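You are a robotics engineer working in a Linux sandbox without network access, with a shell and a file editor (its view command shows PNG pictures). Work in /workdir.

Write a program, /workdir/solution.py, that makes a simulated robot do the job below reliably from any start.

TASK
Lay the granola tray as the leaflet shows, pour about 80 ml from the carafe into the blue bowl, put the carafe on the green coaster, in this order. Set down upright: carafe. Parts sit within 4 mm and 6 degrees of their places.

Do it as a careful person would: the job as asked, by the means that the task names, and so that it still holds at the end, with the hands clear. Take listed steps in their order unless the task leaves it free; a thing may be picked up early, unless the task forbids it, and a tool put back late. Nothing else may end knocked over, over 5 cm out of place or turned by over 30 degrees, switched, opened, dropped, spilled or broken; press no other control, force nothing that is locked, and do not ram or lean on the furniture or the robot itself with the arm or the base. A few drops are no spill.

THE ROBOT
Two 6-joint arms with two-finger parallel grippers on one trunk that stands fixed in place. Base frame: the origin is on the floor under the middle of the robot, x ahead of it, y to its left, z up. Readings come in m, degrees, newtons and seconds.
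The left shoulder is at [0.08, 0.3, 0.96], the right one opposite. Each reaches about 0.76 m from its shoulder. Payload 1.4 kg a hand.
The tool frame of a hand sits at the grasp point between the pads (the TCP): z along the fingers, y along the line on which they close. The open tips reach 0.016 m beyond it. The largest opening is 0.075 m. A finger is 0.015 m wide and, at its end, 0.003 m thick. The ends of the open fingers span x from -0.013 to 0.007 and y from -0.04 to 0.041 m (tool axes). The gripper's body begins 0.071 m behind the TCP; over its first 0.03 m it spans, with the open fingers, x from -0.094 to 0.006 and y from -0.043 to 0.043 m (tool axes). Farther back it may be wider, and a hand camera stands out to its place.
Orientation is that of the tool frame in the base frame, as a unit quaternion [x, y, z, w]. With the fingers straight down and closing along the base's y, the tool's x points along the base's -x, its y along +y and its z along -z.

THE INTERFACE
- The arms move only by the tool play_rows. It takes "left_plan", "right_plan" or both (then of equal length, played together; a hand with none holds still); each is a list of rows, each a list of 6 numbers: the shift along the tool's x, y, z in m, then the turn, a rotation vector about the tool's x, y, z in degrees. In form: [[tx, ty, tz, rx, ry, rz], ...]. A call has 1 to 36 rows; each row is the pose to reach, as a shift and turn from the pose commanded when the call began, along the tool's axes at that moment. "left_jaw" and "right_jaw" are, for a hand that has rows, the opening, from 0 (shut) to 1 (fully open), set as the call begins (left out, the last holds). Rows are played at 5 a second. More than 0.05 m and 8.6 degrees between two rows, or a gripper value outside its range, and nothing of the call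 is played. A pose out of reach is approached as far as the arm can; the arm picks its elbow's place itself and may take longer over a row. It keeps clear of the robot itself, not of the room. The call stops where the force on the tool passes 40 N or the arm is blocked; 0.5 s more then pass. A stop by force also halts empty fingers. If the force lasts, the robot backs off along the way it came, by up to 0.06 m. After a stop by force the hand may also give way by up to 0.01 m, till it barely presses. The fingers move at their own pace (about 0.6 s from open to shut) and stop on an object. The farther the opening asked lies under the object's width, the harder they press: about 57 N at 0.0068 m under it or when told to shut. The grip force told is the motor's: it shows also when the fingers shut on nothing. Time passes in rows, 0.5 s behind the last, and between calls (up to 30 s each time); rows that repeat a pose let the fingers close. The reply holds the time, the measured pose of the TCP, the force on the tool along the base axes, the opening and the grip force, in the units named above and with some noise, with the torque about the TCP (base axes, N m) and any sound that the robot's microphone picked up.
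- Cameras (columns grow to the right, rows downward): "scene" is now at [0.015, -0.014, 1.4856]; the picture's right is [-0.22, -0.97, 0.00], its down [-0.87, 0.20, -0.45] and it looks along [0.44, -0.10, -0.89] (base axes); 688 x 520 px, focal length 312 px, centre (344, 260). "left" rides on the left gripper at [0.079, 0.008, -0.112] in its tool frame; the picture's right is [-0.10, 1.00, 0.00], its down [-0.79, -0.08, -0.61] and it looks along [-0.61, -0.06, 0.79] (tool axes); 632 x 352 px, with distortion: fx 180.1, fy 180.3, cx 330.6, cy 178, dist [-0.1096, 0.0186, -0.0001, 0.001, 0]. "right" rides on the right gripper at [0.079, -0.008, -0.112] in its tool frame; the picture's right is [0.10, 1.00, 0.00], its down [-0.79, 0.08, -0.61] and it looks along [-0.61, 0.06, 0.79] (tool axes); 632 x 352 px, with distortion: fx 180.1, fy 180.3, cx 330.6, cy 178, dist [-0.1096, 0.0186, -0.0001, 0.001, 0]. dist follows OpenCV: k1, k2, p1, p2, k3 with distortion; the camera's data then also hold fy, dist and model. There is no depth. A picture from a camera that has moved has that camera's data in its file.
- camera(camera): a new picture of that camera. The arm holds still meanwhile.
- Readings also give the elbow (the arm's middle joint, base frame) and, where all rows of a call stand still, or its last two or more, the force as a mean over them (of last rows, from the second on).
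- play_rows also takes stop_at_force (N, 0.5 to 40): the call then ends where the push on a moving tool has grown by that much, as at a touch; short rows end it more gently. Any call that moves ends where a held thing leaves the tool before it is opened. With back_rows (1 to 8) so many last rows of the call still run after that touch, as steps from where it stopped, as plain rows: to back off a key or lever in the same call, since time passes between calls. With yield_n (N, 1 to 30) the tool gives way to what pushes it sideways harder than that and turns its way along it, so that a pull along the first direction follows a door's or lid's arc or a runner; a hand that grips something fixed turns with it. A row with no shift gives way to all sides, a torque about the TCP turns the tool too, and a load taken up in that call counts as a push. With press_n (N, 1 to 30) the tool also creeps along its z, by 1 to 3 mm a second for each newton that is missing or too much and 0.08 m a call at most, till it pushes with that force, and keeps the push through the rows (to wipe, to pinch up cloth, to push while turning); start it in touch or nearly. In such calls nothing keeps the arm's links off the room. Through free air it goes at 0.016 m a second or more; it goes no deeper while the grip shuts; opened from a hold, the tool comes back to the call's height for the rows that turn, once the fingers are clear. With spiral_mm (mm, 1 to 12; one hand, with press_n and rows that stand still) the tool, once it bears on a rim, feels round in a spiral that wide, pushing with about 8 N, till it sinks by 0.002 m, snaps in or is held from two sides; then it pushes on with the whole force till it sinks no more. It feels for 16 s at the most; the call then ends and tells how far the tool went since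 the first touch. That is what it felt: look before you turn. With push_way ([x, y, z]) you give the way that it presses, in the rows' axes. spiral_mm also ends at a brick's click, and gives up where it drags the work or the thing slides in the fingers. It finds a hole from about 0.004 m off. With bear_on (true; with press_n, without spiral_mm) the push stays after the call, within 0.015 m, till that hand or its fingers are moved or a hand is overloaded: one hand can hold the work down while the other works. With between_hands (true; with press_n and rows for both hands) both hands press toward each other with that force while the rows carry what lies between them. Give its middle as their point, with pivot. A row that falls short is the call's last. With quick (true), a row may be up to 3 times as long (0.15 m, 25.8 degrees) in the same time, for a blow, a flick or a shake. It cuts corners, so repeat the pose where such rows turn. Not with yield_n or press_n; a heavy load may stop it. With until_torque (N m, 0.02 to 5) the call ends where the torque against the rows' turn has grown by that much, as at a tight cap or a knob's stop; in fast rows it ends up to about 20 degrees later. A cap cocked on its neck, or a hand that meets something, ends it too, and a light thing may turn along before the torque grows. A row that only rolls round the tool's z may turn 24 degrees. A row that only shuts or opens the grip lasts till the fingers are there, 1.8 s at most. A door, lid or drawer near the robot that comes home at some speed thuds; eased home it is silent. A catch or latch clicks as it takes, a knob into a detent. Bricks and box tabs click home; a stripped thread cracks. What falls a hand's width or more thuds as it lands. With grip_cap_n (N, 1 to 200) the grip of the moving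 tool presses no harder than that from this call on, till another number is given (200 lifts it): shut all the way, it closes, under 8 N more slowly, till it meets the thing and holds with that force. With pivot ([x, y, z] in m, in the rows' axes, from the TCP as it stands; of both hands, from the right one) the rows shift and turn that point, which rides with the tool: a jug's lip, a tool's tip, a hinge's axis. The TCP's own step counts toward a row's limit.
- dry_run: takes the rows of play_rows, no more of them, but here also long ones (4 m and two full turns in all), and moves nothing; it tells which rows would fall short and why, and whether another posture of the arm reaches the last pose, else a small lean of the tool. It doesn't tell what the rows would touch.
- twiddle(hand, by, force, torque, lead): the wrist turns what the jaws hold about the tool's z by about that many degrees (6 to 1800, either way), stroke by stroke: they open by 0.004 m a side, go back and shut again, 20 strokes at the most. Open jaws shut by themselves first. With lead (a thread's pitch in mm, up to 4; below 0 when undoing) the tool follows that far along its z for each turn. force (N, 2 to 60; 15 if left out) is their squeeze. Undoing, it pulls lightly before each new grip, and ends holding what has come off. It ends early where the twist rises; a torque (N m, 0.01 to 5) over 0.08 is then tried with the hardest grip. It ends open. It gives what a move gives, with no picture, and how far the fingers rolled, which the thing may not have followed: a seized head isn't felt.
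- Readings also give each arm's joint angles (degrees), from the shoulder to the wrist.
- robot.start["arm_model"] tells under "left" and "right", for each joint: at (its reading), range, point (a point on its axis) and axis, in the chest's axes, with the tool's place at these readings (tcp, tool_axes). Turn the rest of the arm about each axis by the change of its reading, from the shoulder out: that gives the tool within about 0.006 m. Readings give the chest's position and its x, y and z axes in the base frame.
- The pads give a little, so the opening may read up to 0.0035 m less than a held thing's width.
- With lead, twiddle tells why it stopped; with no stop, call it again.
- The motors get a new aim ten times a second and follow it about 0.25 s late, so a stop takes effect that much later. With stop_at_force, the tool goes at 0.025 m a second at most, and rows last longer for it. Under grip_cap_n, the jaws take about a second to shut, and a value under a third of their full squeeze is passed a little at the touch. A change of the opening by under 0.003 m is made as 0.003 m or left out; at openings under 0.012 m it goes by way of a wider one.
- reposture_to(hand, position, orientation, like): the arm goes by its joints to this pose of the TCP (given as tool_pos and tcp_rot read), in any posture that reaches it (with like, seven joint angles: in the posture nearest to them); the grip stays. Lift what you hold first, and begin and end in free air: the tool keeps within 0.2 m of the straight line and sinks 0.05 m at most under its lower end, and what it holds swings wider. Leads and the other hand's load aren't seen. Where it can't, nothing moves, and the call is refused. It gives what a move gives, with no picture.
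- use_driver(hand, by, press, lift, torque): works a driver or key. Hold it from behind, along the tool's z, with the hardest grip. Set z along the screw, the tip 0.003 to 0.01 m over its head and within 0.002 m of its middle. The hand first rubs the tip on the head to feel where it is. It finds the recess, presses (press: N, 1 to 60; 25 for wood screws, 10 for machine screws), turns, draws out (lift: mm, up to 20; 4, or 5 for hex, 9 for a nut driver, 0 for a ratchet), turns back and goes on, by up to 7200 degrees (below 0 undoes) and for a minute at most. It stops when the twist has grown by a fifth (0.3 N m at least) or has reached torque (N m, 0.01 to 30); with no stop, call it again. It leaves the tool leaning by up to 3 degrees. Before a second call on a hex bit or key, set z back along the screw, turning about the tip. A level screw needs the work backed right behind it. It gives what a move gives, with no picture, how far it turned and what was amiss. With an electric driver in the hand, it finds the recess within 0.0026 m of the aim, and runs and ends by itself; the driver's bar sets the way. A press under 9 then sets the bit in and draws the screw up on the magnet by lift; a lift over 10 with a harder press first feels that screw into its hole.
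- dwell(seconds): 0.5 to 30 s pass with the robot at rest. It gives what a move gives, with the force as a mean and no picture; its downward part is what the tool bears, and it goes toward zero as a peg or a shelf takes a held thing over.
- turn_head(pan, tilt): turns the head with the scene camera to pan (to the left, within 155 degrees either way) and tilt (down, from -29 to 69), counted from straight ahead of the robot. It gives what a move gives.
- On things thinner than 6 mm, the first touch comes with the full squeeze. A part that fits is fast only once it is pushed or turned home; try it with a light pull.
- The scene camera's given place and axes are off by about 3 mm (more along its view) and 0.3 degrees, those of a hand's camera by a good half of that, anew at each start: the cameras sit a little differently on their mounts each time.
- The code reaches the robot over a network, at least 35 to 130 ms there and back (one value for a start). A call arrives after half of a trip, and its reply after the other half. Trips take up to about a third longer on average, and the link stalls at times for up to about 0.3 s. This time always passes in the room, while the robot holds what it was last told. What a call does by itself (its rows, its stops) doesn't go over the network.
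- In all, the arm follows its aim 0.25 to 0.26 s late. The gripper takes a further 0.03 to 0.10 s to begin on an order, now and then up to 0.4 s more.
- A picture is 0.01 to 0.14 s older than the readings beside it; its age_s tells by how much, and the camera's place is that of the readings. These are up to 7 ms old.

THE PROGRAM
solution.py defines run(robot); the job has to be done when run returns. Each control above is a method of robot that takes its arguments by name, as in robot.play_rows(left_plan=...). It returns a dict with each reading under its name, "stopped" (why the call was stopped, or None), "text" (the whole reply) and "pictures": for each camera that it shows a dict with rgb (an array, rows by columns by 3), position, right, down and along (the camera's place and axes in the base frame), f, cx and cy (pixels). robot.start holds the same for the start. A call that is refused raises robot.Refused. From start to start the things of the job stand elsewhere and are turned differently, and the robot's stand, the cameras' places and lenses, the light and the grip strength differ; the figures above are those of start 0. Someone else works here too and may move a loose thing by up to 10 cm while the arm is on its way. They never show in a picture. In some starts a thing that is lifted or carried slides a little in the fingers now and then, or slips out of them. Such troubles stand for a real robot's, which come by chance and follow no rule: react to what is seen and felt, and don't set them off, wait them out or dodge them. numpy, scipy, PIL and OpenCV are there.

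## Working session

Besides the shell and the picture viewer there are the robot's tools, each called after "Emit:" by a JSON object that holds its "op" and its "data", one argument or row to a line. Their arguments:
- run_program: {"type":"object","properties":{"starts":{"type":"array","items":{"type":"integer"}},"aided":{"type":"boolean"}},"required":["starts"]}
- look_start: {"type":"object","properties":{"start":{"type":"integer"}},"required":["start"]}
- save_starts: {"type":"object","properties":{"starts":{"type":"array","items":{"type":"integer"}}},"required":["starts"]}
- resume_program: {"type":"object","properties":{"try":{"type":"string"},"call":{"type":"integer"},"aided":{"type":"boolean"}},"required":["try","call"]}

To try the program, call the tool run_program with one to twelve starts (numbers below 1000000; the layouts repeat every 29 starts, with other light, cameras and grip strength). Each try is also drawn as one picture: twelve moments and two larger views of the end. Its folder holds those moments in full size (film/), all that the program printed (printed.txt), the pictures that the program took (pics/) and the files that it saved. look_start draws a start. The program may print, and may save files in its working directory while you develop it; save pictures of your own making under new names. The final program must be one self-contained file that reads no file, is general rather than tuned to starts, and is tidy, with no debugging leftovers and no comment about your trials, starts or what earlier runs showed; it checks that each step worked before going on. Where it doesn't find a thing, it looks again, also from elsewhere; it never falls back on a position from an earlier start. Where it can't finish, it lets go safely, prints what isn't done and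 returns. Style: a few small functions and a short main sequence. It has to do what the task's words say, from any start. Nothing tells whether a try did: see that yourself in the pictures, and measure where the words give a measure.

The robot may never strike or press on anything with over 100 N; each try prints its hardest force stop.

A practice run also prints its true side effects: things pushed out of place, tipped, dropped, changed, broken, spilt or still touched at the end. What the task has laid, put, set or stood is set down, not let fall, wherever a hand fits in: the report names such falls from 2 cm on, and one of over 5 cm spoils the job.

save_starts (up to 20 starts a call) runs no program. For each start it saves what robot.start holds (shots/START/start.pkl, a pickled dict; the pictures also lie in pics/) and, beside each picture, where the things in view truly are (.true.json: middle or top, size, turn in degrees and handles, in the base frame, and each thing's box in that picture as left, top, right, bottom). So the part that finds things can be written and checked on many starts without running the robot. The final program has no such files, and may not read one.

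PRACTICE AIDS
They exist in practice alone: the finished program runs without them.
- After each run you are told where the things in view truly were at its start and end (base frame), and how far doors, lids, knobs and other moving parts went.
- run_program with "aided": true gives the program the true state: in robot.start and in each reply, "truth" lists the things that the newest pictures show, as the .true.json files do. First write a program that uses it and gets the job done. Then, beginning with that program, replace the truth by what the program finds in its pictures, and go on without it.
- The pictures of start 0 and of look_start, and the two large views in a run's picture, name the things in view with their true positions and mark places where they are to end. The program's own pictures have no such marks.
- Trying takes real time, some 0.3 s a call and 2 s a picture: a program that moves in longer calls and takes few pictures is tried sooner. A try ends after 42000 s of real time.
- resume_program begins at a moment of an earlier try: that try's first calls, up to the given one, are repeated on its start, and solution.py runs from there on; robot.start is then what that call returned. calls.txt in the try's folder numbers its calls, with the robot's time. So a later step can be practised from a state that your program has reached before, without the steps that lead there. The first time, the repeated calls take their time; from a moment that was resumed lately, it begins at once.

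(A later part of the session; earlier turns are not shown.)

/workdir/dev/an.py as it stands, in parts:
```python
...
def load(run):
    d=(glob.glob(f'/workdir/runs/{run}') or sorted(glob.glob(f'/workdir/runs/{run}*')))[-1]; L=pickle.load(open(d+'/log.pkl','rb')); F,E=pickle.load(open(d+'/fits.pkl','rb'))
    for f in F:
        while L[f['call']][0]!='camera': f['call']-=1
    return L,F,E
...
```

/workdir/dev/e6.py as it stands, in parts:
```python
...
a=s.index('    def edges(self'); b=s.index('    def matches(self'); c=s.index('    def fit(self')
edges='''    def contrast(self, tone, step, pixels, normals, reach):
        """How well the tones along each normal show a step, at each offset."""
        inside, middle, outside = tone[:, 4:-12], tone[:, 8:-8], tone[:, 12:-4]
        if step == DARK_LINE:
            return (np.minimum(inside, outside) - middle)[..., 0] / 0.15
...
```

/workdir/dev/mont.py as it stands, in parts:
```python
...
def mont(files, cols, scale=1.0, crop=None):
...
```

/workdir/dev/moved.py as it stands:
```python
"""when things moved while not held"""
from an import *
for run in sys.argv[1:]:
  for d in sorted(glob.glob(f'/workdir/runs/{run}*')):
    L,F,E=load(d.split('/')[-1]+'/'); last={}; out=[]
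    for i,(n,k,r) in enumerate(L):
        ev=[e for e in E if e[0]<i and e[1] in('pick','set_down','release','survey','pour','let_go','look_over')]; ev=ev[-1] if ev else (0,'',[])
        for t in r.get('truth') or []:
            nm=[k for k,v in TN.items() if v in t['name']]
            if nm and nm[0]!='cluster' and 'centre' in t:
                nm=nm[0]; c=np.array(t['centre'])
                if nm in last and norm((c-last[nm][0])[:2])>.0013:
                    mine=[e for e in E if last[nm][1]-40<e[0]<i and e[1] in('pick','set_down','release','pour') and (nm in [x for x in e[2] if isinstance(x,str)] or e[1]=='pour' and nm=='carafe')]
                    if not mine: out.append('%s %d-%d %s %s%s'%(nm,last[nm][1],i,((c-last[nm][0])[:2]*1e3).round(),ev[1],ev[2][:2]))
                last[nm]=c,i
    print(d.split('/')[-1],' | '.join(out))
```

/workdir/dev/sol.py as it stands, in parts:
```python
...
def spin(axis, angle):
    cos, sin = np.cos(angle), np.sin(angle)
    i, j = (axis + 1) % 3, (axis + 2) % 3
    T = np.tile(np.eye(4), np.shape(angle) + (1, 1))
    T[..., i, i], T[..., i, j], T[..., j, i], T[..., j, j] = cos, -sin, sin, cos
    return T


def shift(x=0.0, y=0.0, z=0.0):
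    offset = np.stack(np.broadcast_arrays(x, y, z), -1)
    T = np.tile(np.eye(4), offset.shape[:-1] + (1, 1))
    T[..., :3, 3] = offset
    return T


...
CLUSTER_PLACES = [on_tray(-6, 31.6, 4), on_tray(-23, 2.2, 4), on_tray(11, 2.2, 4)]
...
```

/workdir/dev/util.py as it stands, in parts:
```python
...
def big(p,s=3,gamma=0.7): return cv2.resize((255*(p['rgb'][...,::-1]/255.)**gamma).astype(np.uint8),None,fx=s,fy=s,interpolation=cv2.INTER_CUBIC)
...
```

Emit:
{"op": "run_program", "data": {
  "starts": [106,109,102,108,110],
  "aided": true
}}

```text
start 106: the program ran to its end; ended at 947 s after 546 calls; force stops 0; side effects: none; picture: runs/033_start106/film.png
truly, at the start (base frame, m): blue bowl middle [0.557, 0.31, 0.768], turned -90.0 degrees; breakfast spoon middle [0.577, -0.35, 0.756], turned 132.0 degrees; syrup pot middle [0.538, -0.479, 0.769], turned 42.0 degrees; large granola cluster middle [0.422, 0.424, 0.755], turned -90.0 degrees; large granola cluster middle [0.402, 0.355, 0.755], turned -40.0 degrees; large granola cluster middle [0.423, 0.285, 0.755], turned 10.0 degrees; bamboo granola tray middle [0.476, -0.029, 0.75], turned 17.0 degrees; carafe middle [0.43, -0.381, 0.801], turned 42.0 degrees; green coaster top [0.399, -0.12, 0.752], turned -163.0 degrees; breakfast parts tray middle [0.497, 0.355, 0.745], turned -90.0 degrees; breakfast fittings tray middle [0.521, -0.4, 0.747], turned 42.0 degrees
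truly, at the end (base frame, m): blue bowl middle [0.469, -0.018, 0.772], turned -138.0 degrees; breakfast spoon middle [0.582, 0.001, 0.758], turned 108.0 degrees; syrup pot middle [0.355, 0.007, 0.77], turned 117.0 degrees; large granola cluster middle [0.463, -0.001, 0.763], turned 136.0 degrees; large granola cluster middle [0.486, -0.024, 0.763], turned -125.0 degrees; large granola cluster middle [0.455, -0.034, 0.763], turned -34.0 degrees; bamboo granola tray middle [0.477, -0.029, 0.75], turned 16.0 degrees; carafe middle [0.4, -0.121, 0.808], turned -172.0 degrees; green coaster top [0.399, -0.119, 0.752], turned -164.0 degrees
the spoon is not where it was; looking again
levels 0.079 0.049 77.59638495359061
levels 0.079 0.033 83.47777234978017
82 ml poured

start 109: the program ran to its end; ended at 702 s after 372 calls; force stops 0; side effects: none; picture: runs/033_start109/film.png
truly, at the start (base frame, m): blue bowl middle [0.445, 0.347, 0.768], turned -93.0 degrees; breakfast spoon middle [0.456, -0.395, 0.754], turned 30.0 degrees; syrup pot middle [0.338, -0.33, 0.766], turned -61.0 degrees; large granola cluster middle [0.317, 0.47, 0.755], turned -93.0 degrees; large granola cluster middle [0.294, 0.401, 0.755], turned -43.0 degrees; large granola cluster middle [0.31, 0.331, 0.755], turned 7.0 degrees; bamboo granola tray middle [0.377, 0.078, 0.75], turned -15.0 degrees; carafe middle [0.457, -0.245, 0.8], turned -61.0 degrees; green coaster top [0.263, 0.042, 0.752], turned 165.0 degrees; breakfast fittings tray middle [0.419, -0.33, 0.745], turned -61.0 degrees; breakfast parts tray middle [0.388, 0.396, 0.745], turned -93.0 degrees; breakfast leaflet middle [0.68, 0.127, 0.873], turned -91.0 degrees; granola bar middle [0.56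, -0.67, 0.748], turned -87.0 degrees
truly, at the end (base frame, m): blue bowl middle [0.373, 0.089, 0.772], turned -146.0 degrees; breakfast spoon middle [0.48, 0.05, 0.758], turned 75.0 degrees; syrup pot middle [0.29, 0.173, 0.77], turned 146.0 degrees; large granola cluster middle [0.355, 0.087, 0.763], turned -168.0 degrees; large granola cluster middle [0.387, 0.078, 0.763], turned 170.0 degrees; large granola cluster middle [0.385, 0.113, 0.763], turned 168.0 degrees; bamboo granola tray middle [0.377, 0.078, 0.75], turned -15.0 degrees; carafe middle [0.264, 0.039, 0.808], turned 4.0 degrees; green coaster top [0.263, 0.042, 0.752], turned 165.0 degrees; breakfast parts tray middle [0.388, 0.396, 0.745], turned -93.0 degrees; breakfast fittings tray middle [0.419, -0.33, 0.745], turned -60.0 degrees
the bowl is not where it was; looking again
levels 0.07150000000000001 0.0375 80.50312652662434
levels 0.07150000000000001 0.027 85.0307304656365
79 ml poured

start 102: the program ran to its end; ended at 824 s after 462 calls; force stops 0; side effects: none; picture: runs/033_start102/film.png
truly, at the start (base frame, m): blue bowl middle [0.504, 0.252, 0.768], turned -88.0 degrees; breakfast spoon middle [0.423, -0.495, 0.754], turned -23.0 degrees; syrup pot middle [0.404, -0.362, 0.766], turned -113.0 degrees; large granola cluster middle [0.365, 0.362, 0.755], turned -88.0 degrees; large granola cluster middle [0.348, 0.292, 0.755], turned -38.0 degrees; large granola cluster middle [0.37, 0.223, 0.755], turned 12.0 degrees; bamboo granola tray middle [0.461, -0.057, 0.75], turned -78.0 degrees; carafe middle [0.543, -0.405, 0.8], turned -113.0 degrees; green coaster top [0.377, 0.028, 0.752], turned 102.0 degrees; breakfast parts tray middle [0.442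, 0.295, 0.745], turned -88.0 degrees; breakfast fittings tray middle [0.453, -0.426, 0.745], turned -113.0 degrees; breakfast leaflet middle [0.722, 0.003, 0.873], turned -90.0 degrees
truly, at the end (base frame, m): blue bowl middle [0.472, -0.05, 0.772], turned -92.0 degrees; breakfast spoon middle [0.483, -0.163, 0.758], turned 12.0 degrees; syrup pot middle [0.505, 0.063, 0.77], turned 16.0 degrees; large granola cluster middle [0.492, -0.042, 0.763], turned 26.0 degrees; bamboo granola tray middle [0.461, -0.057, 0.75], turned -78.0 degrees; carafe middle [0.377, 0.029, 0.808], turned 9.0 degrees; breakfast fittings tray middle [0.453, -0.426, 0.745], turned -113.0 degrees
levels 0.07100000000000001 0.036000000000000004 80.70747435271129
levels 0.07100000000000001 0.025500000000000002 84.83256112925204
81 ml poured

start 108: the program ran to its end; ended at 749 s after 447 calls; force stops 0; side effects: none; picture: runs/033_start108/film.png
truly, at the start (base frame, m): blue bowl middle [0.546, 0.278, 0.768], turned -89.0 degrees; breakfast spoon middle [0.452, -0.421, 0.754], turned -105.0 degrees; syrup pot middle [0.582, -0.384, 0.766], turned 165.0 degrees; large granola cluster middle [0.408, 0.389, 0.755], turned -89.0 degrees; large granola cluster middle [0.39, 0.319, 0.755], turned -39.0 degrees; large granola cluster middle [0.412, 0.25, 0.755], turned 11.0 degrees; bamboo granola tray middle [0.486, -0.005, 0.75], turned -88.0 degrees; carafe middle [0.558, -0.528, 0.8], turned 165.0 degrees; green coaster top [0.418, 0.093, 0.752], turned 92.0 degrees; breakfast parts tray middle [0.485, 0.321, 0.745], turned -89.0 degrees; breakfast fittings tray middle [0.525, -0.441, 0.745], turned 165.0 degrees; granola bar middle [0.66, -0.77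, 0.748], turned -87.0 degrees
truly, at the end (base frame, m): blue bowl middle [0.498, 0.001, 0.772], turned -104.0 degrees; breakfast spoon middle [0.49, -0.113, 0.758], turned 2.0 degrees; syrup pot middle [0.55, 0.106, 0.77], turned -143.0 degrees; large granola cluster middle [0.488, 0.018, 0.763], turned 162.0 degrees; large granola cluster middle [0.517, 0.001, 0.763], turned -108.0 degrees; large granola cluster middle [0.489, -0.015, 0.763], turned -5.0 degrees; bamboo granola tray middle [0.486, -0.005, 0.75], turned -88.0 degrees; carafe middle [0.419, 0.09, 0.808], turned -64.0 degrees; green coaster top [0.418, 0.093, 0.752], turned 92.0 degrees
levels 0.068 0.035 81.93356130923303
levels 0.068 0.0245 86.91311032833673
77 ml poured

start 110: the program ran to its end; ended at 693 s after 383 calls; force stops 0; side effects: none; picture: runs/033_start110/film.png
truly, at the start (base frame, m): blue bowl middle [0.496, 0.347, 0.768], turned -90.0 degrees; breakfast spoon middle [0.403, -0.287, 0.755], turned -157.0 degrees; syrup pot middle [0.512, -0.366, 0.768], turned 113.0 degrees; large granola cluster middle [0.36, 0.46, 0.755], turned -90.0 degrees; large granola cluster middle [0.341, 0.39, 0.755], turned -40.0 degrees; large granola cluster middle [0.362, 0.321, 0.755], turned 10.0 degrees; bamboo granola tray middle [0.424, 0.035, 0.75], turned 156.0 degrees; carafe middle [0.384, -0.435, 0.802], turned 113.0 degrees; green coaster top [0.541, 0.055, 0.752], turned -24.0 degrees; breakfast fittings tray middle [0.432, -0.356, 0.747], turned 113.0 degrees; breakfast parts tray middle [0.436, 0.391, 0.745], turned -90.0 degrees; breakfast leaflet middle [0.735, 0.106, 0.873], turned -87.0 degrees; granola bar middle [0.61, -0.67, 0.748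], turned -87.0 degrees
truly, at the end (base frame, m): blue bowl middle [0.426, 0.021, 0.772], turned -132.0 degrees; breakfast spoon middle [0.325, 0.076, 0.758], turned -113.0 degrees; syrup pot middle [0.496, -0.071, 0.77], turned 109.0 degrees; large granola cluster middle [0.416, 0.003, 0.763], turned 64.0 degrees; large granola cluster middle [0.445, 0.024, 0.763], turned -124.0 degrees; large granola cluster middle [0.411, 0.037, 0.763], turned -115.0 degrees; bamboo granola tray middle [0.424, 0.035, 0.75], turned 156.0 degrees; carafe middle [0.54, 0.054, 0.808], turned 51.0 degrees; green coaster top [0.541, 0.055, 0.752], turned -24.0 degrees; breakfast parts tray middle [0.436, 0.391, 0.745], turned -90.0 degrees; breakfast fittings tray middle [0.432, -0.356, 0.747], turned 113.0 degrees
the left arm was stopped: stopped in row 4 (left hand): the held thing left the tool; the commanded pose is now the measured one; looking again
levels 0.0745 0.041 79.2789936492428
levels 0.0745 0.0305 83.97387447612681
78 ml poured
```

```bash
cd /workdir; cp dev/final.py solution.py; cd dev; python score.py 033; python moved.py 033
```

```text
033_start102 463 bo(1,0) ca(-2,1) cl(-2,2) cl(-1,-0) cl(-2,2) sp(0,-1)y0 sy(-0,-0) | picks Lbo Lcl Lcl Lcl Rcl Rsp Rpo Rca Lca Lca 
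      pour at 337 believed 80.5 true [81] at45 44.4/45 before cl(-2,2) cl(-1,-0) cl(-2,2)
033_start106 547 bo(1,1) ca(1,-2) cl(0,-1) cl(0,-1) cl(-1,0) sp(1,-0)y2 sy(1,0) | picks Lbo Lcl Lcl Lcl Rsp Rsp Rsp Lsp Lsp Lsp Rpo Rca 
      208 pick the spoon is not where it was
      pour at 508 believed 77.2 true [76] at45 44.8/44 before cl(0,-1) cl(1,0) cl(-1,0)
033_start108 448 bo(0,0) ca(3,1) cl(1,-0) cl(0,1) cl(-1,0) sp(0,0)y0 sy(-1,-0) | picks Lbo Lcl Lcl Lcl Rsp Rsp Rpo Lpo Rca 
      pour at 409 believed 81.6 true [81] at45 44.7/44 before cl(1,-0) cl(0,1) cl(-1,0)
033_start109 373 bo(-1,-2) ca(1,-2) cl(5,4)! cl(-1,1) cl(-1,0) sp(-1,-0)y0 sy(-1,1) | picks Lbo Lbo Lcl Lcl Lcl Rsp Rpo Rca 
      15 pick the bowl is not where it was
      pour at 338 believed 80.3 true [80] at45 44.9/45 before cl(-1,-0) cl(-1,1) cl(-1,0)
033_start110 384 bo(-2,-0) ca(2,0) cl(0,1) cl(-1,-1) cl(2,1) sp(-1,3)y1 sy(-1,-0) | picks Lbo Lcl Lcl Lcl Lcl Rsp Rpo Rca 
      119 pick the left arm was stopped: stopped in row 4 (left hand): the held thing left the tool; the commanded pose is no
      pour at 347 believed 79.4 true [79] at45 45.3/45 before cl(0,1) cl(-1,-1) cl(2,1)
033_start102 bowl 186-187 [ 1. -1.] pick['right', 'cluster']
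033_start106 bowl 458-459 [1. 1.] set_down['right', 'pot']
033_start108 
033_start109 
033_start110 
```

```bash
cd /workdir/dev; cat an.py; cat > cm.py <<'E'
"""cluster positions in the tray frame over the calls from the pour on"""
from an import *
L,F,E=load(sys.argv[1]); lo=int(sys.argv[2]); T0=None
for i,(n,k,r) in enumerate(L):
    tr=r.get('truth') or []
    for t in tr:
        if 'bamboo' in t['name']: T0=shift(*t['centre'][:2],.74)@spin(Z,rad(t['yaw']))
    if i>=lo and (n in('camera','dwell')):
        print(i,n,'%.1f'%r['time_s'],[(t['name'][:8],((inv(T0)@[*t['centre'],1])[:3]*1e3).round(1).tolist(),t['yaw'],t['tilt']) for t in tr if 'cluster' in t['name'] or 'bowl' in t['name'] or t['name']=='carafe'])
E
python cm.py 033_start109/ 300
```

```text
"""an.py RUN [name] [from to]: list the fits; an.py RUN show call[:name] ...: draw them"""
import sys,pickle,glob; sys.path.insert(0,'/workdir/dev')
from sol import *
import util as U
np.set_printoptions(precision=1,suppress=True,linewidth=200)
TN={'tray':'bamboo','bowl':'bowl','cluster':'cluster','spoon':'spoon','pot':'syrup','carafe':'carafe'}
KS={K.name:K for K in (TRAY,BOWL,CLUSTER,SPOON,POT,CARAFE,LEAFLET)}
def load(run):
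    d=(glob.glob(f'/workdir/runs/{run}') or sorted(glob.glob(f'/workdir/runs/{run}*')))[-1]; L=pickle.load(open(d+'/log.pkl','rb')); F,E=pickle.load(open(d+'/fits.pkl','rb'))
    for f in F:
        while L[f['call']][0]!='camera': f['call']-=1
    return L,F,E
def mid(name,T): return (T@[0,0,{'tray':.01,'bowl':.024,'cluster':.0115,'spoon':.011,'pot':.022,'carafe':.056}[name],1])[:3]
def err(L,f):
    tr=L[f['call']][2].get('truth'); 
    if not tr: return None
    T0=[t for t in tr+L[0][2]['truth'] if 'bamboo' in t['name']][0]; T0=shift(*T0['centre'][:2],.74)@spin(Z,rad(T0['yaw']))
    P=T0@inv(f['tray'])@f['pose'] if f['name']!='tray' else f['pose']; c=mid(f['name'],P); ts=[t for t in tr if TN[f['name']] in t['name'] and 'centre' in t]
    if not ts: return None
    t=min(ts,key=lambda t:norm(c-t['centre'])); return (c-t['centre'])*1e3,(deg(heading(P))-t['yaw']+180)%360-180,deg(slant(P)),t['tilt']
class Fake:
    def __init__(s,L,c): s.start=L[0][2]; s.r=L[c][2]
    def camera(s,camera): return s.r
    def turn_head(s,**k): pass
    def dwell(s,**k): pass
def restore(L,f):
    T=Table(Fake(L,f['call'])); n=f['snap']; who=T.arms+T.things; side=L[f['call']][1]['camera']
    for a,(q,o) in zip(T.arms,n['arms']): a.joints,a.opening=q,o
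    for t,(a,h) in zip(T.things,n['things']): t.anchor,t.holder=a,None if h is None else who[h]
    if side!='scene': a=T.arms[side=='right']; a.note=lambda r:0; a.lash=np.zeros(6)
    T.belief.mean=n['mean'].copy(); T.park=lambda a:0; v=T.head_view(0,0) if side=='scene' else T.arms[side=='right'].look()
    T.belief.mean,T.belief.cov=n['mean'].copy(),n['cov'].astype(float)
    return T,v,T.things[n['i']]
def refit(L,f):
    T,v,th=restore(L,f); View.debug=None; ok=T.see(v,th)
    return dict(f,ok=ok,pose=th.pose(),cam=v.pose(),tray=T.tray.pose(),debug=View.debug)
def picture(L,f,S=2,crop=True):
    p=list(L[f['call']][2]['pictures'].values())[0]; v=View(p,Belief(),lambda s:f['cam'],[]); im=U.big(p,S,0.75); K=KS[f['name']]
    for T,col in ((f['before'],(0,0,255)),(f['pose'],(255,0,0))):
        uv=np.vstack([v.pixels(v.silhouette(carry(T,o.points),f['cam'])[0]) for o in K.outlines]); U.dots(im,uv,S,col,1)
    d=f['debug']
    if d: r=d['rows']; U.dots(im,r[d['good']>.3,5:7],S,(0,255,255),1); U.dots(im,r[(d['good']<=.3)&(r[:,7]>.3),5:7],S,(255,0,255),1)
    if crop and len(uv):
        c=(uv.min(0)+uv.max(0))/2; h=min(max(np.ptp(uv,axis=0).max()/2+20,40),200)*S
        im=cv2.resize(cv2.getRectSubPix(im,(int(2*h),int(2*h)),tuple((c+.5)*S)),(400,400),interpolation=cv2.INTER_AREA)
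    cv2.putText(im,'%d %s %s'%(f['call'],f['name'],f['ok']),(5,20),0,.6,(255,255,255),2); return im
if __name__=='__main__':
    L,F,E=load(sys.argv[1]); a=sys.argv[2:]; again=lambda f:f
    if a and a[0]=='re': a=a[1:]; again=lambda f:refit(L,f)
    if a and a[0] in('show','full'):
        ims=[]; import os; os.system('rm -f /workdir/dev/a.png')
        for x in a[1:]:
            c,_,n=x.partition(':'); fs=[f for f in F if f['call']<=int(c) and (f['name']==n if n else f['name']!='tray')]
            ims+=[picture(L,again(fs[-1]),4,True) if a[0]=='show' else picture(L,again(fs[-1]),2,False)]
        cv2.imwrite('/workdir/dev/a.png',U.mont(ims,min(4,len(ims)) if a[0]=='show' else min(2,len(ims)),1 if a[0]=='show' or len(ims)==1 else .7)); sys.exit()
    names=a[0].split(',') if a else TN; lo,hi=(int(a[1]),int(a[2])) if len(a)>2 else (0,9999); out=[]
    for f in F:
        if f['name'] in names and lo<=f['call']<=hi:
            f=again(f); d=f['debug']; e=err(L,f)
            out.append((f['call'],'%d %s%s %s %s'%(f['call'],f['name'][:4],'*'*f['held'],'%d/%d'%(d['good'].sum(),len(d['good'])) if d else '-','' if f['ok'] else 'FAIL')+(' %s'%e[0]+(' y%.1f'%e[1] if f['name'] in('tray','spoon') else '')+(' t%.0f/%.0f'%e[2:] if max(e[2:])>1 else '') if e and (f['name']!='tray' or f['call']<8) else '')))
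    out+=[(c+.5,'== %s %s'%(n,[x for x in r if isinstance(x,str)] if not isinstance(r,str) else r)) for c,n,r in E if lo<=c<=hi and n not in('lay','settle') and (n[:7]!='TROUBLE' or n[8:] not in('lay',))]
    print(' | '.join(t for _,t in sorted(out,key=lambda x:x[0])).replace('| ==','\n=='))

def settles(E,lo=0,hi=9999):
    for c,n,r in E:
        if n=='settle' and lo<=c<=hi: print(c,r['side'][0],r['n'],np.r_[r['g0'][:3]*1e3,deg(r['g0'][3:])],'->',np.r_[r['g1'][:3]*1e3,deg(r['g1'][3:])])Traceback (most recent call last):
  File "/workdir/dev/cm.py", line 9, in <module>
    print(i,n,'%.1f'%r['time_s'],[(t['name'][:8],((inv(T0)@[*t['centre'],1])[:3]*1e3).round(1).tolist(),t['yaw'],t['tilt']) for t in tr if 'cluster' in t['name'] or 'bowl' in t['name'] or t['name']=='carafe'])
                     ~^^^^^^^^^^
KeyError: 'time_s'
```

```bash
cd /workdir/dev; sed -i "s/'%.1f'%r\['time_s'\],//" cm.py; python cm.py 033_start109/ 300
```

```text
302 camera [('blue bow', [-6.7, 9.6, 32.0], -146.0, 0), ('large gr', [-23.6, 3.0, 23.0], -169.0, 0), ('large gr', [9.7, 2.6, 23.0], 170.0, 0), ('large gr', [-7.3, 31.2, 23.0], 161.0, 0), ('carafe', [160.9, -291.3, 60.0], -60.0, 0)]
304 camera [('blue bow', [-6.7, 9.6, 32.0], -146.0, 0), ('large gr', [-23.6, 3.0, 23.0], -169.0, 0), ('large gr', [9.7, 2.6, 23.0], 170.0, 0), ('large gr', [-7.3, 31.2, 23.0], 161.0, 0), ('carafe', [160.9, -291.3, 60.0], -60.0, 0)]
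307 camera [('blue bow', [-6.7, 9.6, 32.0], -146.0, 0), ('large gr', [-23.6, 3.0, 23.0], -169.0, 0), ('large gr', [9.7, 2.6, 23.0], 170.0, 0), ('large gr', [-7.3, 31.2, 23.0], 161.0, 0), ('carafe', [160.9, -291.3, 60.0], -60.0, 0)]
310 camera [('blue bow', [-6.7, 9.6, 32.0], -146.0, 0), ('large gr', [-23.6, 3.0, 23.0], -169.0, 0), ('large gr', [9.7, 2.6, 23.0], 170.0, 0), ('large gr', [-7.3, 31.2, 23.0], 161.0, 0), ('carafe', [160.9, -291.3, 60.0], -60.0, 0)]
316 camera [('blue bow', [-6.7, 9.6, 32.0], -146.0, 0), ('large gr', [-23.6, 3.0, 23.0], -169.0, 0), ('large gr', [9.7, 2.6, 23.0], 170.0, 0), ('large gr', [-7.3, 31.2, 23.0], 161.0, 0), ('carafe', [160.9, -291.3, 60.0], -60.0, 0)]
322 camera [('blue bow', [-6.7, 9.6, 32.0], -146.0, 0), ('large gr', [-23.6, 3.0, 23.0], -169.0, 0), ('large gr', [9.7, 2.6, 23.0], 170.0, 0), ('large gr', [-7.3, 31.2, 23.0], 161.0, 0), ('carafe', [160.9, -291.3, 60.0], -60.0, 0)]
328 camera [('blue bow', [-6.7, 9.6, 32.0], -146.0, 0), ('large gr', [-23.6, 3.0, 23.0], -169.0, 0), ('large gr', [9.7, 2.6, 23.0], 170.0, 0), ('large gr', [-7.3, 31.2, 23.0], 161.0, 0), ('carafe', [161.8, -291.0, 60.0], -61.0, 0)]
330 camera [('blue bow', [-6.7, 9.6, 32.0], -146.0, 0), ('large gr', [-23.6, 3.0, 23.0], -169.0, 0), ('large gr', [9.7, 2.6, 23.0], 170.0, 0), ('large gr', [-7.3, 31.2, 23.0], 161.0, 0), ('carafe', [159.9, -291.5, 84.0], -61.0, 1)]
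331 camera [('blue bow', [-6.7, 9.6, 32.0], -146.0, 0), ('large gr', [-23.6, 3.0, 23.0], -169.0, 0), ('large gr', [9.7, 2.6, 23.0], 170.0, 0), ('large gr', [-7.3, 31.2, 23.0], 161.0, 0), ('carafe', [159.9, -291.5, 84.0], -61.0, 1)]
334 camera [('blue bow', [-6.7, 9.6, 32.0], -146.0, 0), ('large gr', [-23.6, 3.0, 23.0], -169.0, 0), ('large gr', [9.7, 2.6, 23.0], 170.0, 0), ('large gr', [-7.3, 31.2, 23.0], 161.0, 0), ('carafe', [6.9, -6.4, 121.0], -16.0, 2)]
336 camera [('blue bow', [-6.7, 9.6, 32.0], -146.0, 0), ('large gr', [-23.6, 3.0, 23.0], -169.0, 0), ('large gr', [9.7, 2.6, 23.0], 170.0, 0), ('large gr', [-7.3, 31.2, 23.0], 161.0, 0), ('carafe', [27.2, -27.9, 126.0], -5.0, 45)]
338 dwell [('blue bow', [-6.7, 9.6, 32.0], -146.0, 0), ('large gr', [-23.6, 3.0, 23.0], -169.0, 0), ('large gr', [9.7, 2.6, 23.0], 170.0, 0), ('large gr', [-6.4, 31.4, 23.0], 161.0, 0), ('carafe', [34.2, -31.2, 98.0], 20.0, 80)]
339 camera [('blue bow', [-6.7, 9.6, 32.0], -146.0, 0), ('large gr', [-23.6, 3.0, 23.0], -169.0, 0), ('large gr', [9.7, 2.6, 23.0], 170.0, 0), ('large gr', [-6.4, 31.4, 23.0], 161.0, 0), ('carafe', [34.2, -31.2, 98.0], 20.0, 80)]
341 camera [('blue bow', [-6.7, 9.6, 32.0], -146.0, 0), ('large gr', [-23.6, 3.0, 23.0], -168.0, 0), ('large gr', [9.7, 2.6, 23.0], 170.0, 0), ('large gr', [-1.3, 35.9, 23.0], 168.0, 0), ('carafe', [15.5, -15.5, 124.0], -15.0, 11)]
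343 camera [('blue bow', [-6.7, 9.6, 32.0], -146.0, 0), ('large gr', [-23.6, 3.0, 23.0], -168.0, 0), ('large gr', [9.7, 2.6, 23.0], 170.0, 0), ('large gr', [-1.3, 35.9, 23.0], 168.0, 0), ('carafe', [10.3, -7.6, 124.0], -16.0, 1)]
345 camera [('blue bow', [-6.7, 9.6, 32.0], -146.0, 0), ('large gr', [-23.6, 3.0, 23.0], -168.0, 0), ('large gr', [9.7, 2.6, 23.0], 170.0, 0), ('large gr', [-1.3, 35.9, 23.0], 168.0, 0), ('carafe', [29.9, -30.3, 129.0], -5.0, 45)]
347 dwell [('blue bow', [-6.7, 9.6, 32.0], -146.0, 0), ('large gr', [-23.6, 3.0, 23.0], -168.0, 0), ('large gr', [9.7, 2.6, 23.0], 170.0, 0), ('large gr', [-1.3, 35.9, 23.0], 168.0, 0), ('carafe', [34.0, -30.2, 98.0], 24.0, 84)]
348 camera [('blue bow', [-6.7, 9.6, 32.0], -146.0, 0), ('large gr', [-23.6, 3.0, 23.0], -168.0, 0), ('large gr', [9.7, 2.6, 23.0], 170.0, 0), ('large gr', [-1.3, 35.9, 23.0], 168.0, 0), ('carafe', [34.0, -30.2, 98.0], 24.0, 84)]
350 camera [('blue bow', [-6.7, 9.6, 32.0], -146.0, 0), ('large gr', [-23.6, 3.0, 23.0], -168.0, 0), ('large gr', [9.7, 2.6, 23.0], 170.0, 0), ('large gr', [-1.3, 35.9, 23.0], 168.0, 0), ('carafe', [14.6, -15.8, 123.0], -15.0, 10)]
352 camera [('blue bow', [-6.7, 9.6, 32.0], -146.0, 0), ('large gr', [-23.6, 3.0, 23.0], -168.0, 0), ('large gr', [9.7, 2.6, 23.0], 170.0, 0), ('large gr', [-1.3, 35.9, 23.0], 168.0, 0), ('carafe', [9.1, -6.9, 125.0], -16.0, 0)]
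354 camera [('blue bow', [-6.7, 9.6, 32.0], -146.0, 0), ('large gr', [-23.6, 3.0, 23.0], -168.0, 0), ('large gr', [9.7, 2.6, 23.0], 170.0, 0), ('large gr', [-1.3, 35.9, 23.0], 168.0, 0), ('carafe', [-97.1, -66.4, 97.0], 4.0, 0)]
356 camera [('blue bow', [-6.7, 9.6, 32.0], -146.0, 0), ('large gr', [-23.6, 3.0, 23.0], -168.0, 0), ('large gr', [9.7, 2.6, 23.0], 170.0, 0), ('large gr', [-1.3, 35.9, 23.0], 168.0, 0), ('carafe', [-98.8, -67.9, 91.0], 4.0, 1)]
359 camera [('blue bow', [-6.7, 9.6, 32.0], -146.0, 0), ('large gr', [-23.6, 3.0, 23.0], -168.0, 0), ('large gr', [9.7, 2.6, 23.0], 170.0, 0), ('large gr', [-1.3, 35.9, 23.0], 168.0, 0), ('carafe', [-99.6, -65.0, 78.0], 4.0, 1)]
364 camera [('blue bow', [-6.7, 9.6, 32.0], -146.0, 0), ('large gr', [-23.6, 3.0, 23.0], -168.0, 0), ('large gr', [9.7, 2.6, 23.0], 170.0, 0), ('large gr', [-1.3, 35.9, 23.0], 168.0, 0), ('carafe', [-98.1, -66.7, 70.0], 4.0, 1)]
369 camera [('blue bow', [-6.7, 9.6, 32.0], -146.0, 0), ('large gr', [-23.6, 3.0, 23.0], -168.0, 0), ('large gr', [9.7, 2.6, 23.0], 170.0, 0), ('large gr', [-1.3, 35.9, 23.0], 168.0, 0), ('carafe', [-99.1, -66.9, 68.0], 4.0, 0)]
371 camera [('blue bow', [-6.7, 9.6, 32.0], -146.0, 0), ('large gr', [-23.6, 3.0, 23.0], -168.0, 0), ('large gr', [9.7, 2.6, 23.0], 170.0, 0), ('large gr', [-1.3, 35.9, 23.0], 168.0, 0), ('carafe', [-99.1, -66.9, 68.0], 4.0, 0)]
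```

```bash
cd /workdir/dev; cat > cm2.py <<'E'
"""how far clusters moved from the pour on"""
from an import *
for run in sys.argv[1:]:
  for d in sorted(glob.glob(f'/workdir/runs/{run}*')):
    try: L,F,E=load(d.split('/')[-1]+'/')
    except Exception: continue
    c0=[c for c,n,r in E if n=='pour']
    if not c0: continue
    c0=c0[0]; T0=None; pos={}; first=None; out=[]; way=None
    for i,(n,k,r) in enumerate(L):
        tr=r.get('truth') or []
        for t in tr:
            if 'bamboo' in t['name']: T0=shift(*t['centre'][:2],.74)@spin(Z,rad(t['yaw']))
        for t in tr:
            if 'centre' not in t: continue
            c=(inv(T0)@[*t['centre'],1])[:3]*1e3
            if t['name']=='carafe' and n=='dwell' and k['seconds']==3: way=c; out.append('[pour %d]'%i)
            if 'cluster' in t['name']:
                j=int(np.argmin([norm(c[:2]-p[:2,3]*1e3) for p in CLUSTER_PLACES]))
                if i>c0 and j in pos and norm(c[:2]-pos[j][:2])>1.3: out.append('%d:c%d%s'%(i,j,(c-pos[j]).round(1)))
                pos[j]=c
    print(d.split('/')[-1],'from %.0f'%deg(np.arctan2(way[1]-12,way[0]+6)) if way is not None else '',' '.join(out))
E
python cm2.py 02 03
```

```text
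021_start0 from -138 [pour 441] [pour 450] [pour 459] [pour 523] [pour 534] [pour 550] [pour 614] [pour 623] [pour 632] [pour 692] [pour 701] [pour 710] [pour 769] [pour 778] [pour 787]
022_start3 from 49 366:c1[1.7 2.2 0. ] 366:c2[1.7 2.2 0. ] 366:c0[1.7 2.2 0. ] 368:c1[-2.9 -1.4  0. ] 368:c2[-2.6 -3.3  0. ] 368:c0[-1.7 -2.2  0. ] [pour 369] [pour 378]
022_start4 from 0 [pour 373]
023_start0 from 21 [pour 810]
023_start2 from 22 [pour 378] [pour 387]
023_start5 from -149 [pour 435] [pour 444]
024_start0 from -135 [pour 402] [pour 411]
024_start1 from 20 [pour 577] [pour 586]
024_start17 from 15 [pour 438] [pour 447]
024_start20 from -9 [pour 319] [pour 328]
027_start22 from -46 [pour 546]
027_start23 from 141 [pour 514]
028_start16 from 123 [pour 600] 602:c0[ 1.7 -3.7  0. ] 602:c2[ 0.9 -5.1  0. ] 602:c1[ 0.1 -4.5  0. ]
028_start19 from 111 567:c2[-2.3  2.8  7. ] 567:c1[-2.3  2.8  5. ] 567:c0[-1.3  2.5  3. ] 569:c2[ 0.7 -1.2 -7. ] 569:c0[ 0.7 -1.2 -3. ] [pour 570]
028_start21 from -138 [pour 440] 446:c0[-4.1 -2.9  8. ] 446:c2[-4.1 -2.9  8. ] 446:c1[-3.1 -2.9  3. ] 448:c0[ 1.1  2.  -8. ] 448:c2[ 3.   0.9 -8. ] 448:c1[ 3.1  2.9 -3. ] [pour 449]
028_start26 from 140 [pour 378]
028_start27 from 156 [pour 439]
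029_start16 from 127 [pour 481] 483:c0[ 0.7 -1.2  0. ] [pour 492]
029_start19 from -89 [pour 391] [pour 402]
029_start21 from -138 [pour 621] [pour 630]
029_start28 from -167 [pour 419] [pour 428] [pour 437]
029_start29 from -136 [pour 428] [pour 437]
029_start30 from 18 [pour 397] [pour 406]
029_start31 from 20 [pour 327] [pour 340] [pour 349]
029_start32 from 52 [pour 627] [pour 636]
030_start33 from -2 [pour 329] [pour 338]
030_start34 from -146 [pour 473] [pour 482]
030_start35 from -36 [pour 452] [pour 461]
030_start36 from 9 [pour 372] [pour 381]
030_start37 from 34 [pour 464] [pour 480]
030_start38 from 18 [pour 414] [pour 423]
030_start39 from -143 [pour 447] [pour 456]
030_start40 from -150 [pour 545] [pour 554]
030_start41 from 95 [pour 369] [pour 380]
030_start42 from 95 [pour 346] [pour 355]
032_start106 from -89 [pour 421] [pour 430]
032_start109 from -49 [pour 348] [pour 357]
033_start102 from 5 [pour 337] [pour 346]
033_start106 from -86 [pour 508] [pour 517]
033_start108 from -140 [pour 409] [pour 418]
033_start109 from -47 [pour 338] 340:c0[5.  4.5 0. ] [pour 347]
033_start110 from 133 [pour 347] [pour 356]
```

```bash
cd /workdir/dev; cat pm.py; ls ../runs/033_start109 ../runs/033_start109/film; sed -n 330,356p ../runs/033_start109/calls.txt | cut -c1-200; ls ../runs/033_start109/pics | tail -50
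```

```text
"""pm.py RUN n n n: montage of a try's own pictures"""
import sys,glob,cv2,util as U
d=glob.glob(f'/workdir/runs/{sys.argv[1]}')[0]; ims=[]
for n in sys.argv[2:]:
    f=glob.glob(f'{d}/pics/{int(n):03d}_*.png')[0]; im=cv2.imread(f)
    if 'scene' in f: im=im[110:400,90:610]
    im=cv2.resize(im,(632,352)); cv2.putText(im,f.split('/')[-1],(5,20),0,.6,(0,0,255),2); ims.append(im)
cv2.imwrite('/workdir/dev/a.png',U.mont(ims,3 if len(ims)>4 else 2,.9 if len(ims)>4 else 1))
../runs/033_start109:
calls.txt
film
film.png
fits.pkl
log.pkl
marks.pkl
pics
printed.txt
solution.py

../runs/033_start109/film:
00_0s.png
01_38s.png
02_71s.png
03_100s.png
04_138s.png
05_196s.png
06_276s.png
07_363s.png
08_463s.png
09_544s.png
10_609s.png
11_702s.png
330 611.6 s camera
331 611.8 s camera
332 618.4 s play_rows
333 619.9 s play_rows
334 620.1 s camera
335 623.7 s play_rows
336 623.9 s camera
337 630.1 s play_rows
338 633.7 s dwell
339 633.9 s camera
340 638.7 s play_rows
341 638.9 s camera
342 641.0 s play_rows
343 641.1 s camera
344 645.1 s play_rows
345 645.2 s camera
346 652.0 s play_rows
347 655.7 s dwell
348 655.8 s camera
349 660.8 s play_rows
350 661.0 s camera
351 663.1 s play_rows
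352 663.2 s camera
353 667.4 s play_rows
354 667.5 s camera
355 669.1 s play_rows
356 669.2 s camera
339_left.json
339_left.png
343_right.json
343_right.png
345_right.json
345_right.png
349_scene.json
349_scene.png
352_right.json
352_right.png
358_right.json
358_right.png
364_right.json
364_right.png
371_right.json
371_right.png
373_right.json
373_right.png
374_right.json
374_right.png
377_right.json
377_right.png
379_right.json
379_right.png
382_right.json
382_right.png
384_right.json
384_right.png
386_right.json
386_right.png
389_right.json
389_right.png
392_right.json
392_right.png
394_right.json
394_right.png
396_right.json
396_right.png
398_right.json
398_right.png
400_right.json
400_right.png
403_right.json
403_right.png
408_right.json
408_right.png
414_right.json
414_right.png
416_right.json
416_right.png
```

```bash
cd /workdir/dev; cat > pv.py <<'E'
"""pv.py RUN call call ...: the logged pictures, enlarged about the bowl"""
from an import *
L,F,E=load(sys.argv[1]); ims=[]
for c in map(int,sys.argv[2:]):
    p=list(L[c][2]['pictures'].values())[0]; im=U.big(p,2,0.75); im=cv2.rotate(im,cv2.ROTATE_180)
    cv2.putText(im,str(c),(5,25),0,.8,(0,0,255),2); ims.append(im)
cv2.imwrite('/workdir/dev/a.png',U.mont(ims,2,.7))
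E
python pv.py 033_start109/ 336 339 341 345 348 350
```

```text
(no output)
```

View /workdir/dev/a.png

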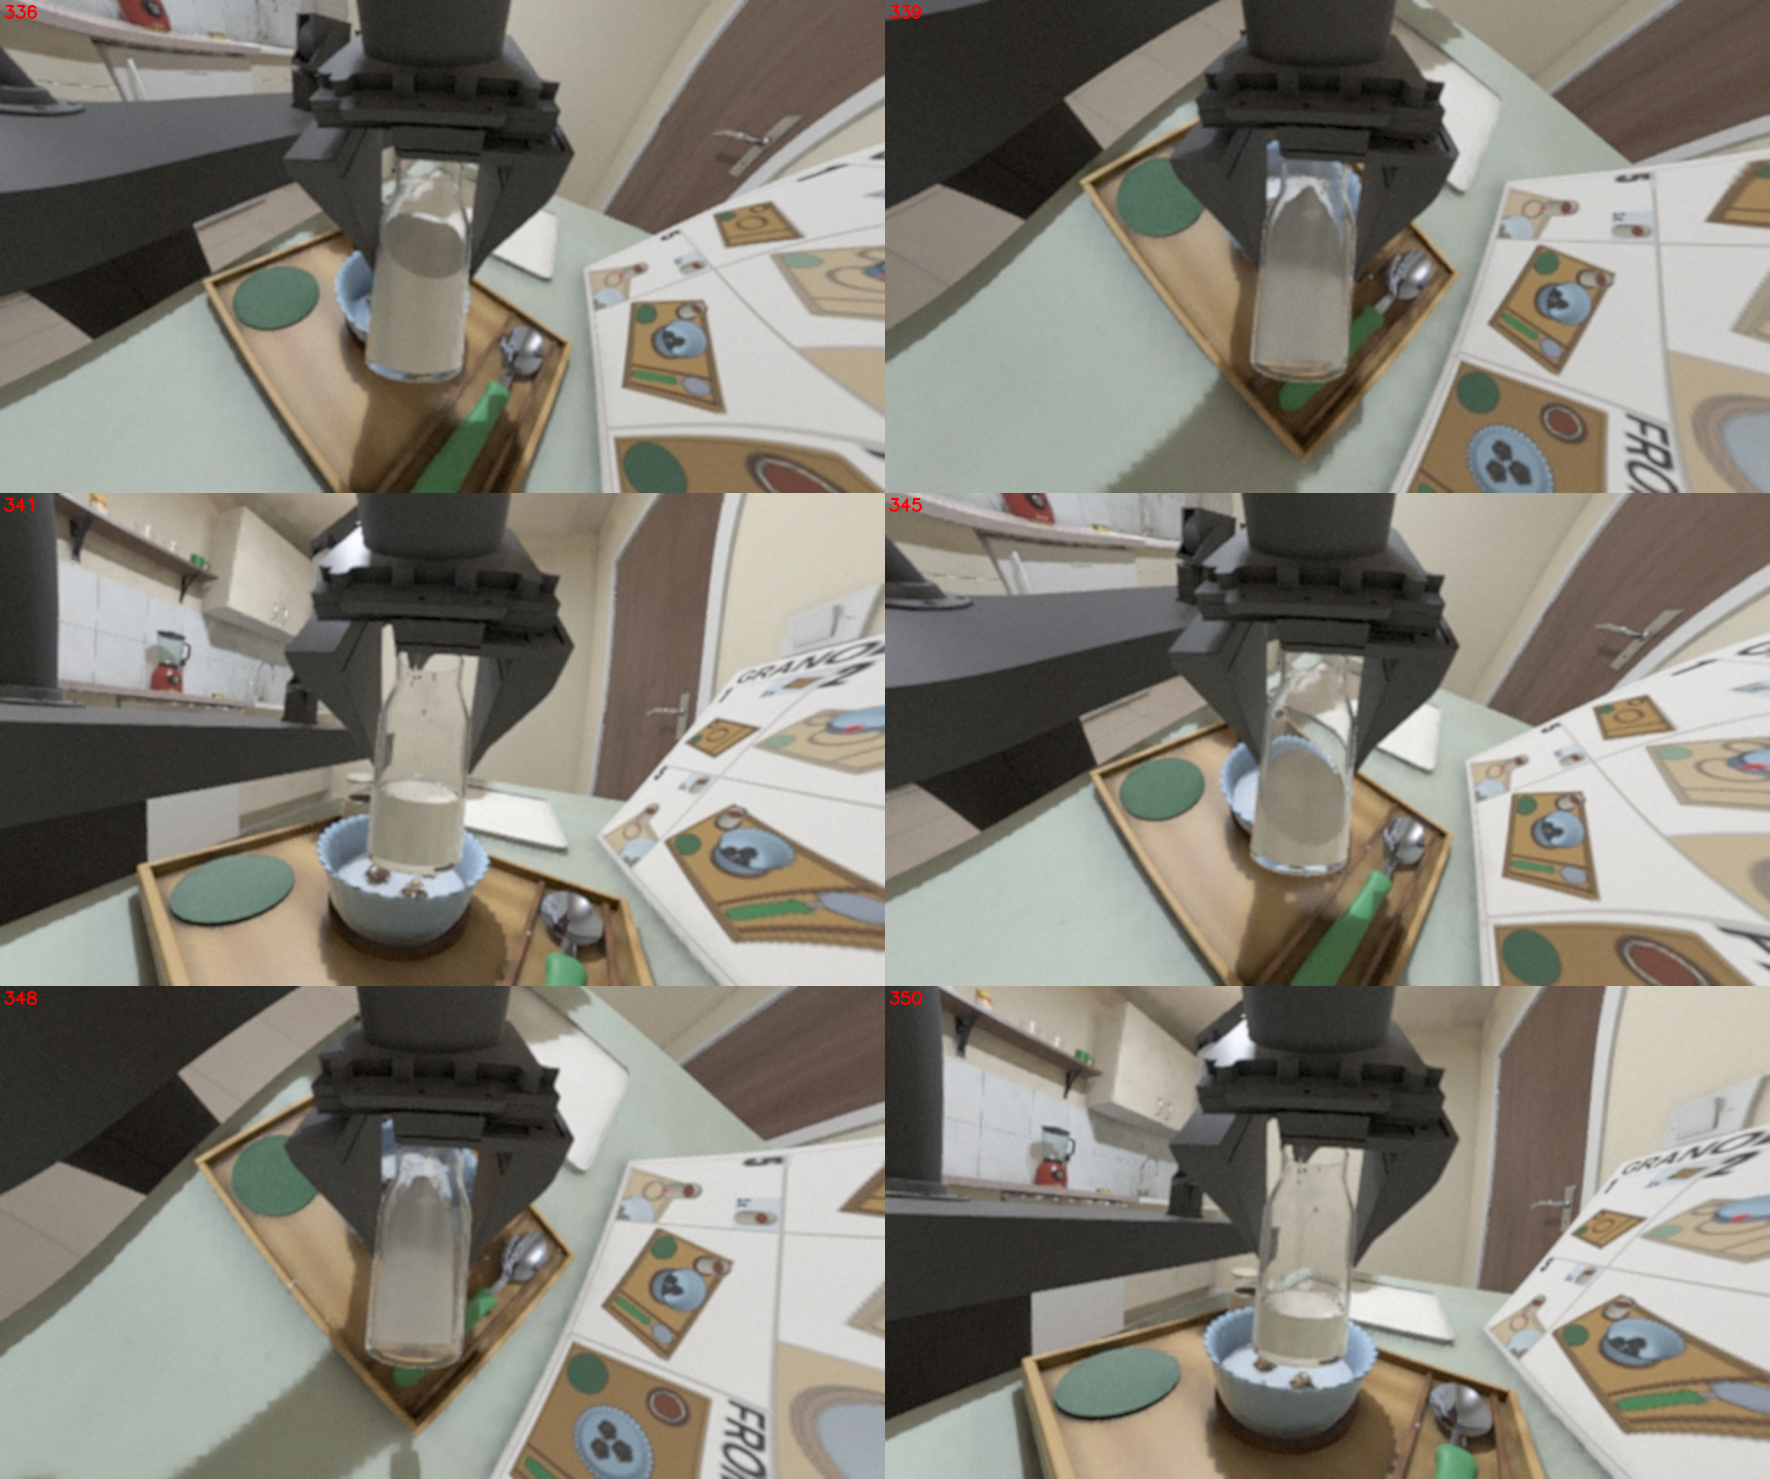

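```bash
cd /workdir/dev; cat > t1.py <<'E'
from an import *
L,F,E=load('033_start109/')
for i in range(335,343):
    n,k,r=L[i]; print(i,n,{a:(np.shape(b) if 'plan' in a else b) for a,b in k.items()},[(a,r[a]) for a in r if a.startswith('right_') and a[6:] in('ft_force','tool_pos','opening')],[a for a in r if 'sound' in a])
    print('    ',[(t['name'][:8],t['centre'],t['yaw'],t['tilt']) for t in r['truth'] if 'cluster' in t['name'] or t['name']=='carafe'])
print(L[340][2]['text'][:1500]); print(L[338][2]['text'][:1500])
print(np.array(L[340][1]['right_plan']).round(3).tolist())
E
python t1.py
```

```text
335 play_rows {'right_plan': (13, 6)} [('right_tool_pos', [0.3932, 0.0458, 0.8755]), ('right_ft_force', [-4.1, -2.7, -3.3]), ('right_opening', 0.0514)] []
     [('large gr', [0.355, 0.087, 0.763], -169.0, 0), ('large gr', [0.387, 0.078, 0.763], 170.0, 0), ('large gr', [0.378, 0.11, 0.763], 161.0, 0), ('carafe', [0.396, 0.044, 0.866], -5.0, 45)]
336 camera {'camera': 'right'} [] []
     [('large gr', [0.355, 0.087, 0.763], -169.0, 0), ('large gr', [0.387, 0.078, 0.763], 170.0, 0), ('large gr', [0.378, 0.11, 0.763], 161.0, 0), ('carafe', [0.396, 0.044, 0.866], -5.0, 45)]
337 play_rows {'right_plan': (26, 6)} [('right_tool_pos', [0.3965, 0.0436, 0.8467]), ('right_ft_force', [-2.3, -5.4, -3.3]), ('right_opening', 0.0514)] []
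     [('large gr', [0.355, 0.087, 0.763], -169.0, 0), ('large gr', [0.387, 0.078, 0.763], 170.0, 0), ('large gr', [0.379, 0.11, 0.763], 161.0, 0), ('carafe', [0.402, 0.039, 0.838], 20.0, 80)]
338 dwell {'seconds': 3} [('right_tool_pos', [0.3967, 0.0439, 0.8468]), ('right_ft_force', [-3.1, -5.4, -1.0]), ('right_opening', 0.0514)] []
     [('large gr', [0.355, 0.087, 0.763], -169.0, 0), ('large gr', [0.387, 0.078, 0.763], 170.0, 0), ('large gr', [0.379, 0.11, 0.763], 161.0, 0), ('carafe', [0.402, 0.039, 0.838], 20.0, 80)]
339 camera {'camera': 'right'} [] []
     [('large gr', [0.355, 0.087, 0.763], -169.0, 0), ('large gr', [0.387, 0.078, 0.763], 170.0, 0), ('large gr', [0.379, 0.11, 0.763], 161.0, 0), ('carafe', [0.402, 0.039, 0.838], 20.0, 80)]
340 play_rows {'right_plan': (19, 6)} [('right_tool_pos', [0.3888, 0.0566, 0.8729]), ('right_ft_force', [0.3, 0.2, 0.0]), ('right_opening', 0.0514)] []
     [('large gr', [0.355, 0.087, 0.763], -168.0, 0), ('large gr', [0.387, 0.078, 0.763], 170.0, 0), ('large gr', [0.385, 0.113, 0.763], 168.0, 0), ('carafe', [0.388, 0.059, 0.865], -15.0, 11)]
341 camera {'camera': 'right'} [] []
     [('large gr', [0.355, 0.087, 0.763], -168.0, 0), ('large gr', [0.387, 0.078, 0.763], 170.0, 0), ('large gr', [0.385, 0.113, 0.763], 168.0, 0), ('carafe', [0.388, 0.059, 0.864], -15.0, 11)]
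342 play_rows {'right_plan': (6, 6)} [('right_tool_pos', [0.3863, 0.064, 0.871]), ('right_ft_force', [-1.1, 0.4, -0.9]), ('right_opening', 0.0514)] []
     [('large gr', [0.355, 0.087, 0.763], -168.0, 0), ('large gr', [0.387, 0.078, 0.763], 170.0, 0), ('large gr', [0.385, 0.113, 0.763], 168.0, 0), ('carafe', [0.385, 0.067, 0.864], -16.0, 1)]
time_s: 638.7
left_tool_pos: [0.1563, 0.5742, 1.0176]
left_tcp_rot: [-0.574, 0.809, 0.074, 0.099]
left_ft_force: [-1.0, -0.1, -0.3]
left_mean force: [-0.4, -0.9, -0.84]
left_torque: [0.05, -0.04, -0.03]
left_opening: 0.0348
left_grip_force: 0.0
left_joint angles: [-70.5, 1.1, 0.0, 94.1, 70.6, 90.4, 0.2]
left_elbow: [0.0679, 0.324, 1.2239]
right_tool_pos: [0.3888, 0.0566, 0.8729]
right_tcp_rot: [0.711, -0.56, -0.329, -0.269]
right_ft_force: [0.3, 0.2, 0.0]
right_mean force: [-0.04, 0.61, -0.5]
right_torque: [-0.07, -0.04, 0.0]
right_opening: 0.0514
right_grip_force: 40.0
right_joint angles: [36.5, 34.6, 0.0, 91.9, 27.3, 45.3, -56.2]
right_elbow: [0.1972, -0.1992, 1.1768]
right joints allow a turn about the tool's z of: [180.0, -60.0]
chest position: [0.0002, 0.0, 0.9599]
chest axes: [[1.0, 0.0, 0.0], [0.0, 1.0, 0.0], [0.0, 0.0, 1.0]]
head pan, tilt: [-0.1, 62.0]
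time_s: 633.7
left_tool_pos: [0.1563, 0.5741, 1.0176]
left_tcp_rot: [-0.574, 0.809, 0.074, 0.099]
left_ft_force: [-0.6, -0.6, 0.0]
left_mean force: [-0.18, -0.92, -0.6]
left_torque: [-0.01, -0.02, -0.08]
left_opening: 0.0348
left_grip_force: 0.1
left_joint angles: [-70.5, 1.1, 0.0, 94.1, 70.6, 90.4, 0.2]
left_elbow: [0.0679, 0.324, 1.2239]
right_tool_pos: [0.3967, 0.0439, 0.8468]
right_tcp_rot: [0.813, -0.543, 0.207, -0.025]
right_ft_force: [-3.1, -5.4, -1.0]
right_mean force: [-1.88, -4.31, -1.75]
right_torque: [0.1, 0.06, 0.03]
right_opening: 0.0514
right_grip_force: 41.5
right_joint angles: [57.7, 56.0, 0.0, 58.9, 62.7, 113.9, -55.4]
right_elbow: [0.188, -0.0981, 1.108]
chest position: [0.0002, 0.0, 0.9599]
chest axes: [[1.0, 0.0, 0.0], [0.0, 1.0, 0.0], [0.0, 0.0, 1.0]]
head pan, tilt: [-0.1, 62.0]
[[0.007, -0.008, -0.012, 1.602, -1.993, 0.131], [0.008, -0.007, -0.008, -0.032, -7.577, 1.594], [0.009, -0.009, -0.011, -0.576, -11.908, 2.595], [0.011, -0.01, -0.015, -1.118, -16.24, 3.579], [0.01, -0.01, -0.014, -1.66, -20.572, 4.546], [0.011, -0.011, -0.018, -2.204, -24.901, 5.497], [0.011, -0.013, -0.022, -2.751, -29.226, 6.433], [0.013, -0.015, -0.029, -3.303, -33.548, 7.354], [0.015, -0.017, -0.037, -3.862, -37.866, 8.262], [0.016, -0.019, -0.045, -4.45, -42.177, 9.207], [0.014, -0.019, -0.046, -4.992, -46.488, 10.002], [0.012, -0.018, -0.048, -6.36, -50.727, 12.475], [0.008, -0.017, -0.046, -7.028, -55.02, 13.325], [0.006, -0.017, -0.048, -7.708, -59.307, 14.166], [0.004, -0.017, -0.05, -8.399, -63.589, 14.998], [-0.007, -0.005, -0.028, -12.226, -66.784, 16.417], [-0.011, -0.003, -0.028, -12.947, -71.077, 17.372], [-0.011, -0.003, -0.028, -12.947, -71.077, 17.372], [-0.011, -0.003, -0.028, -12.947, -71.077, 17.372]]
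```

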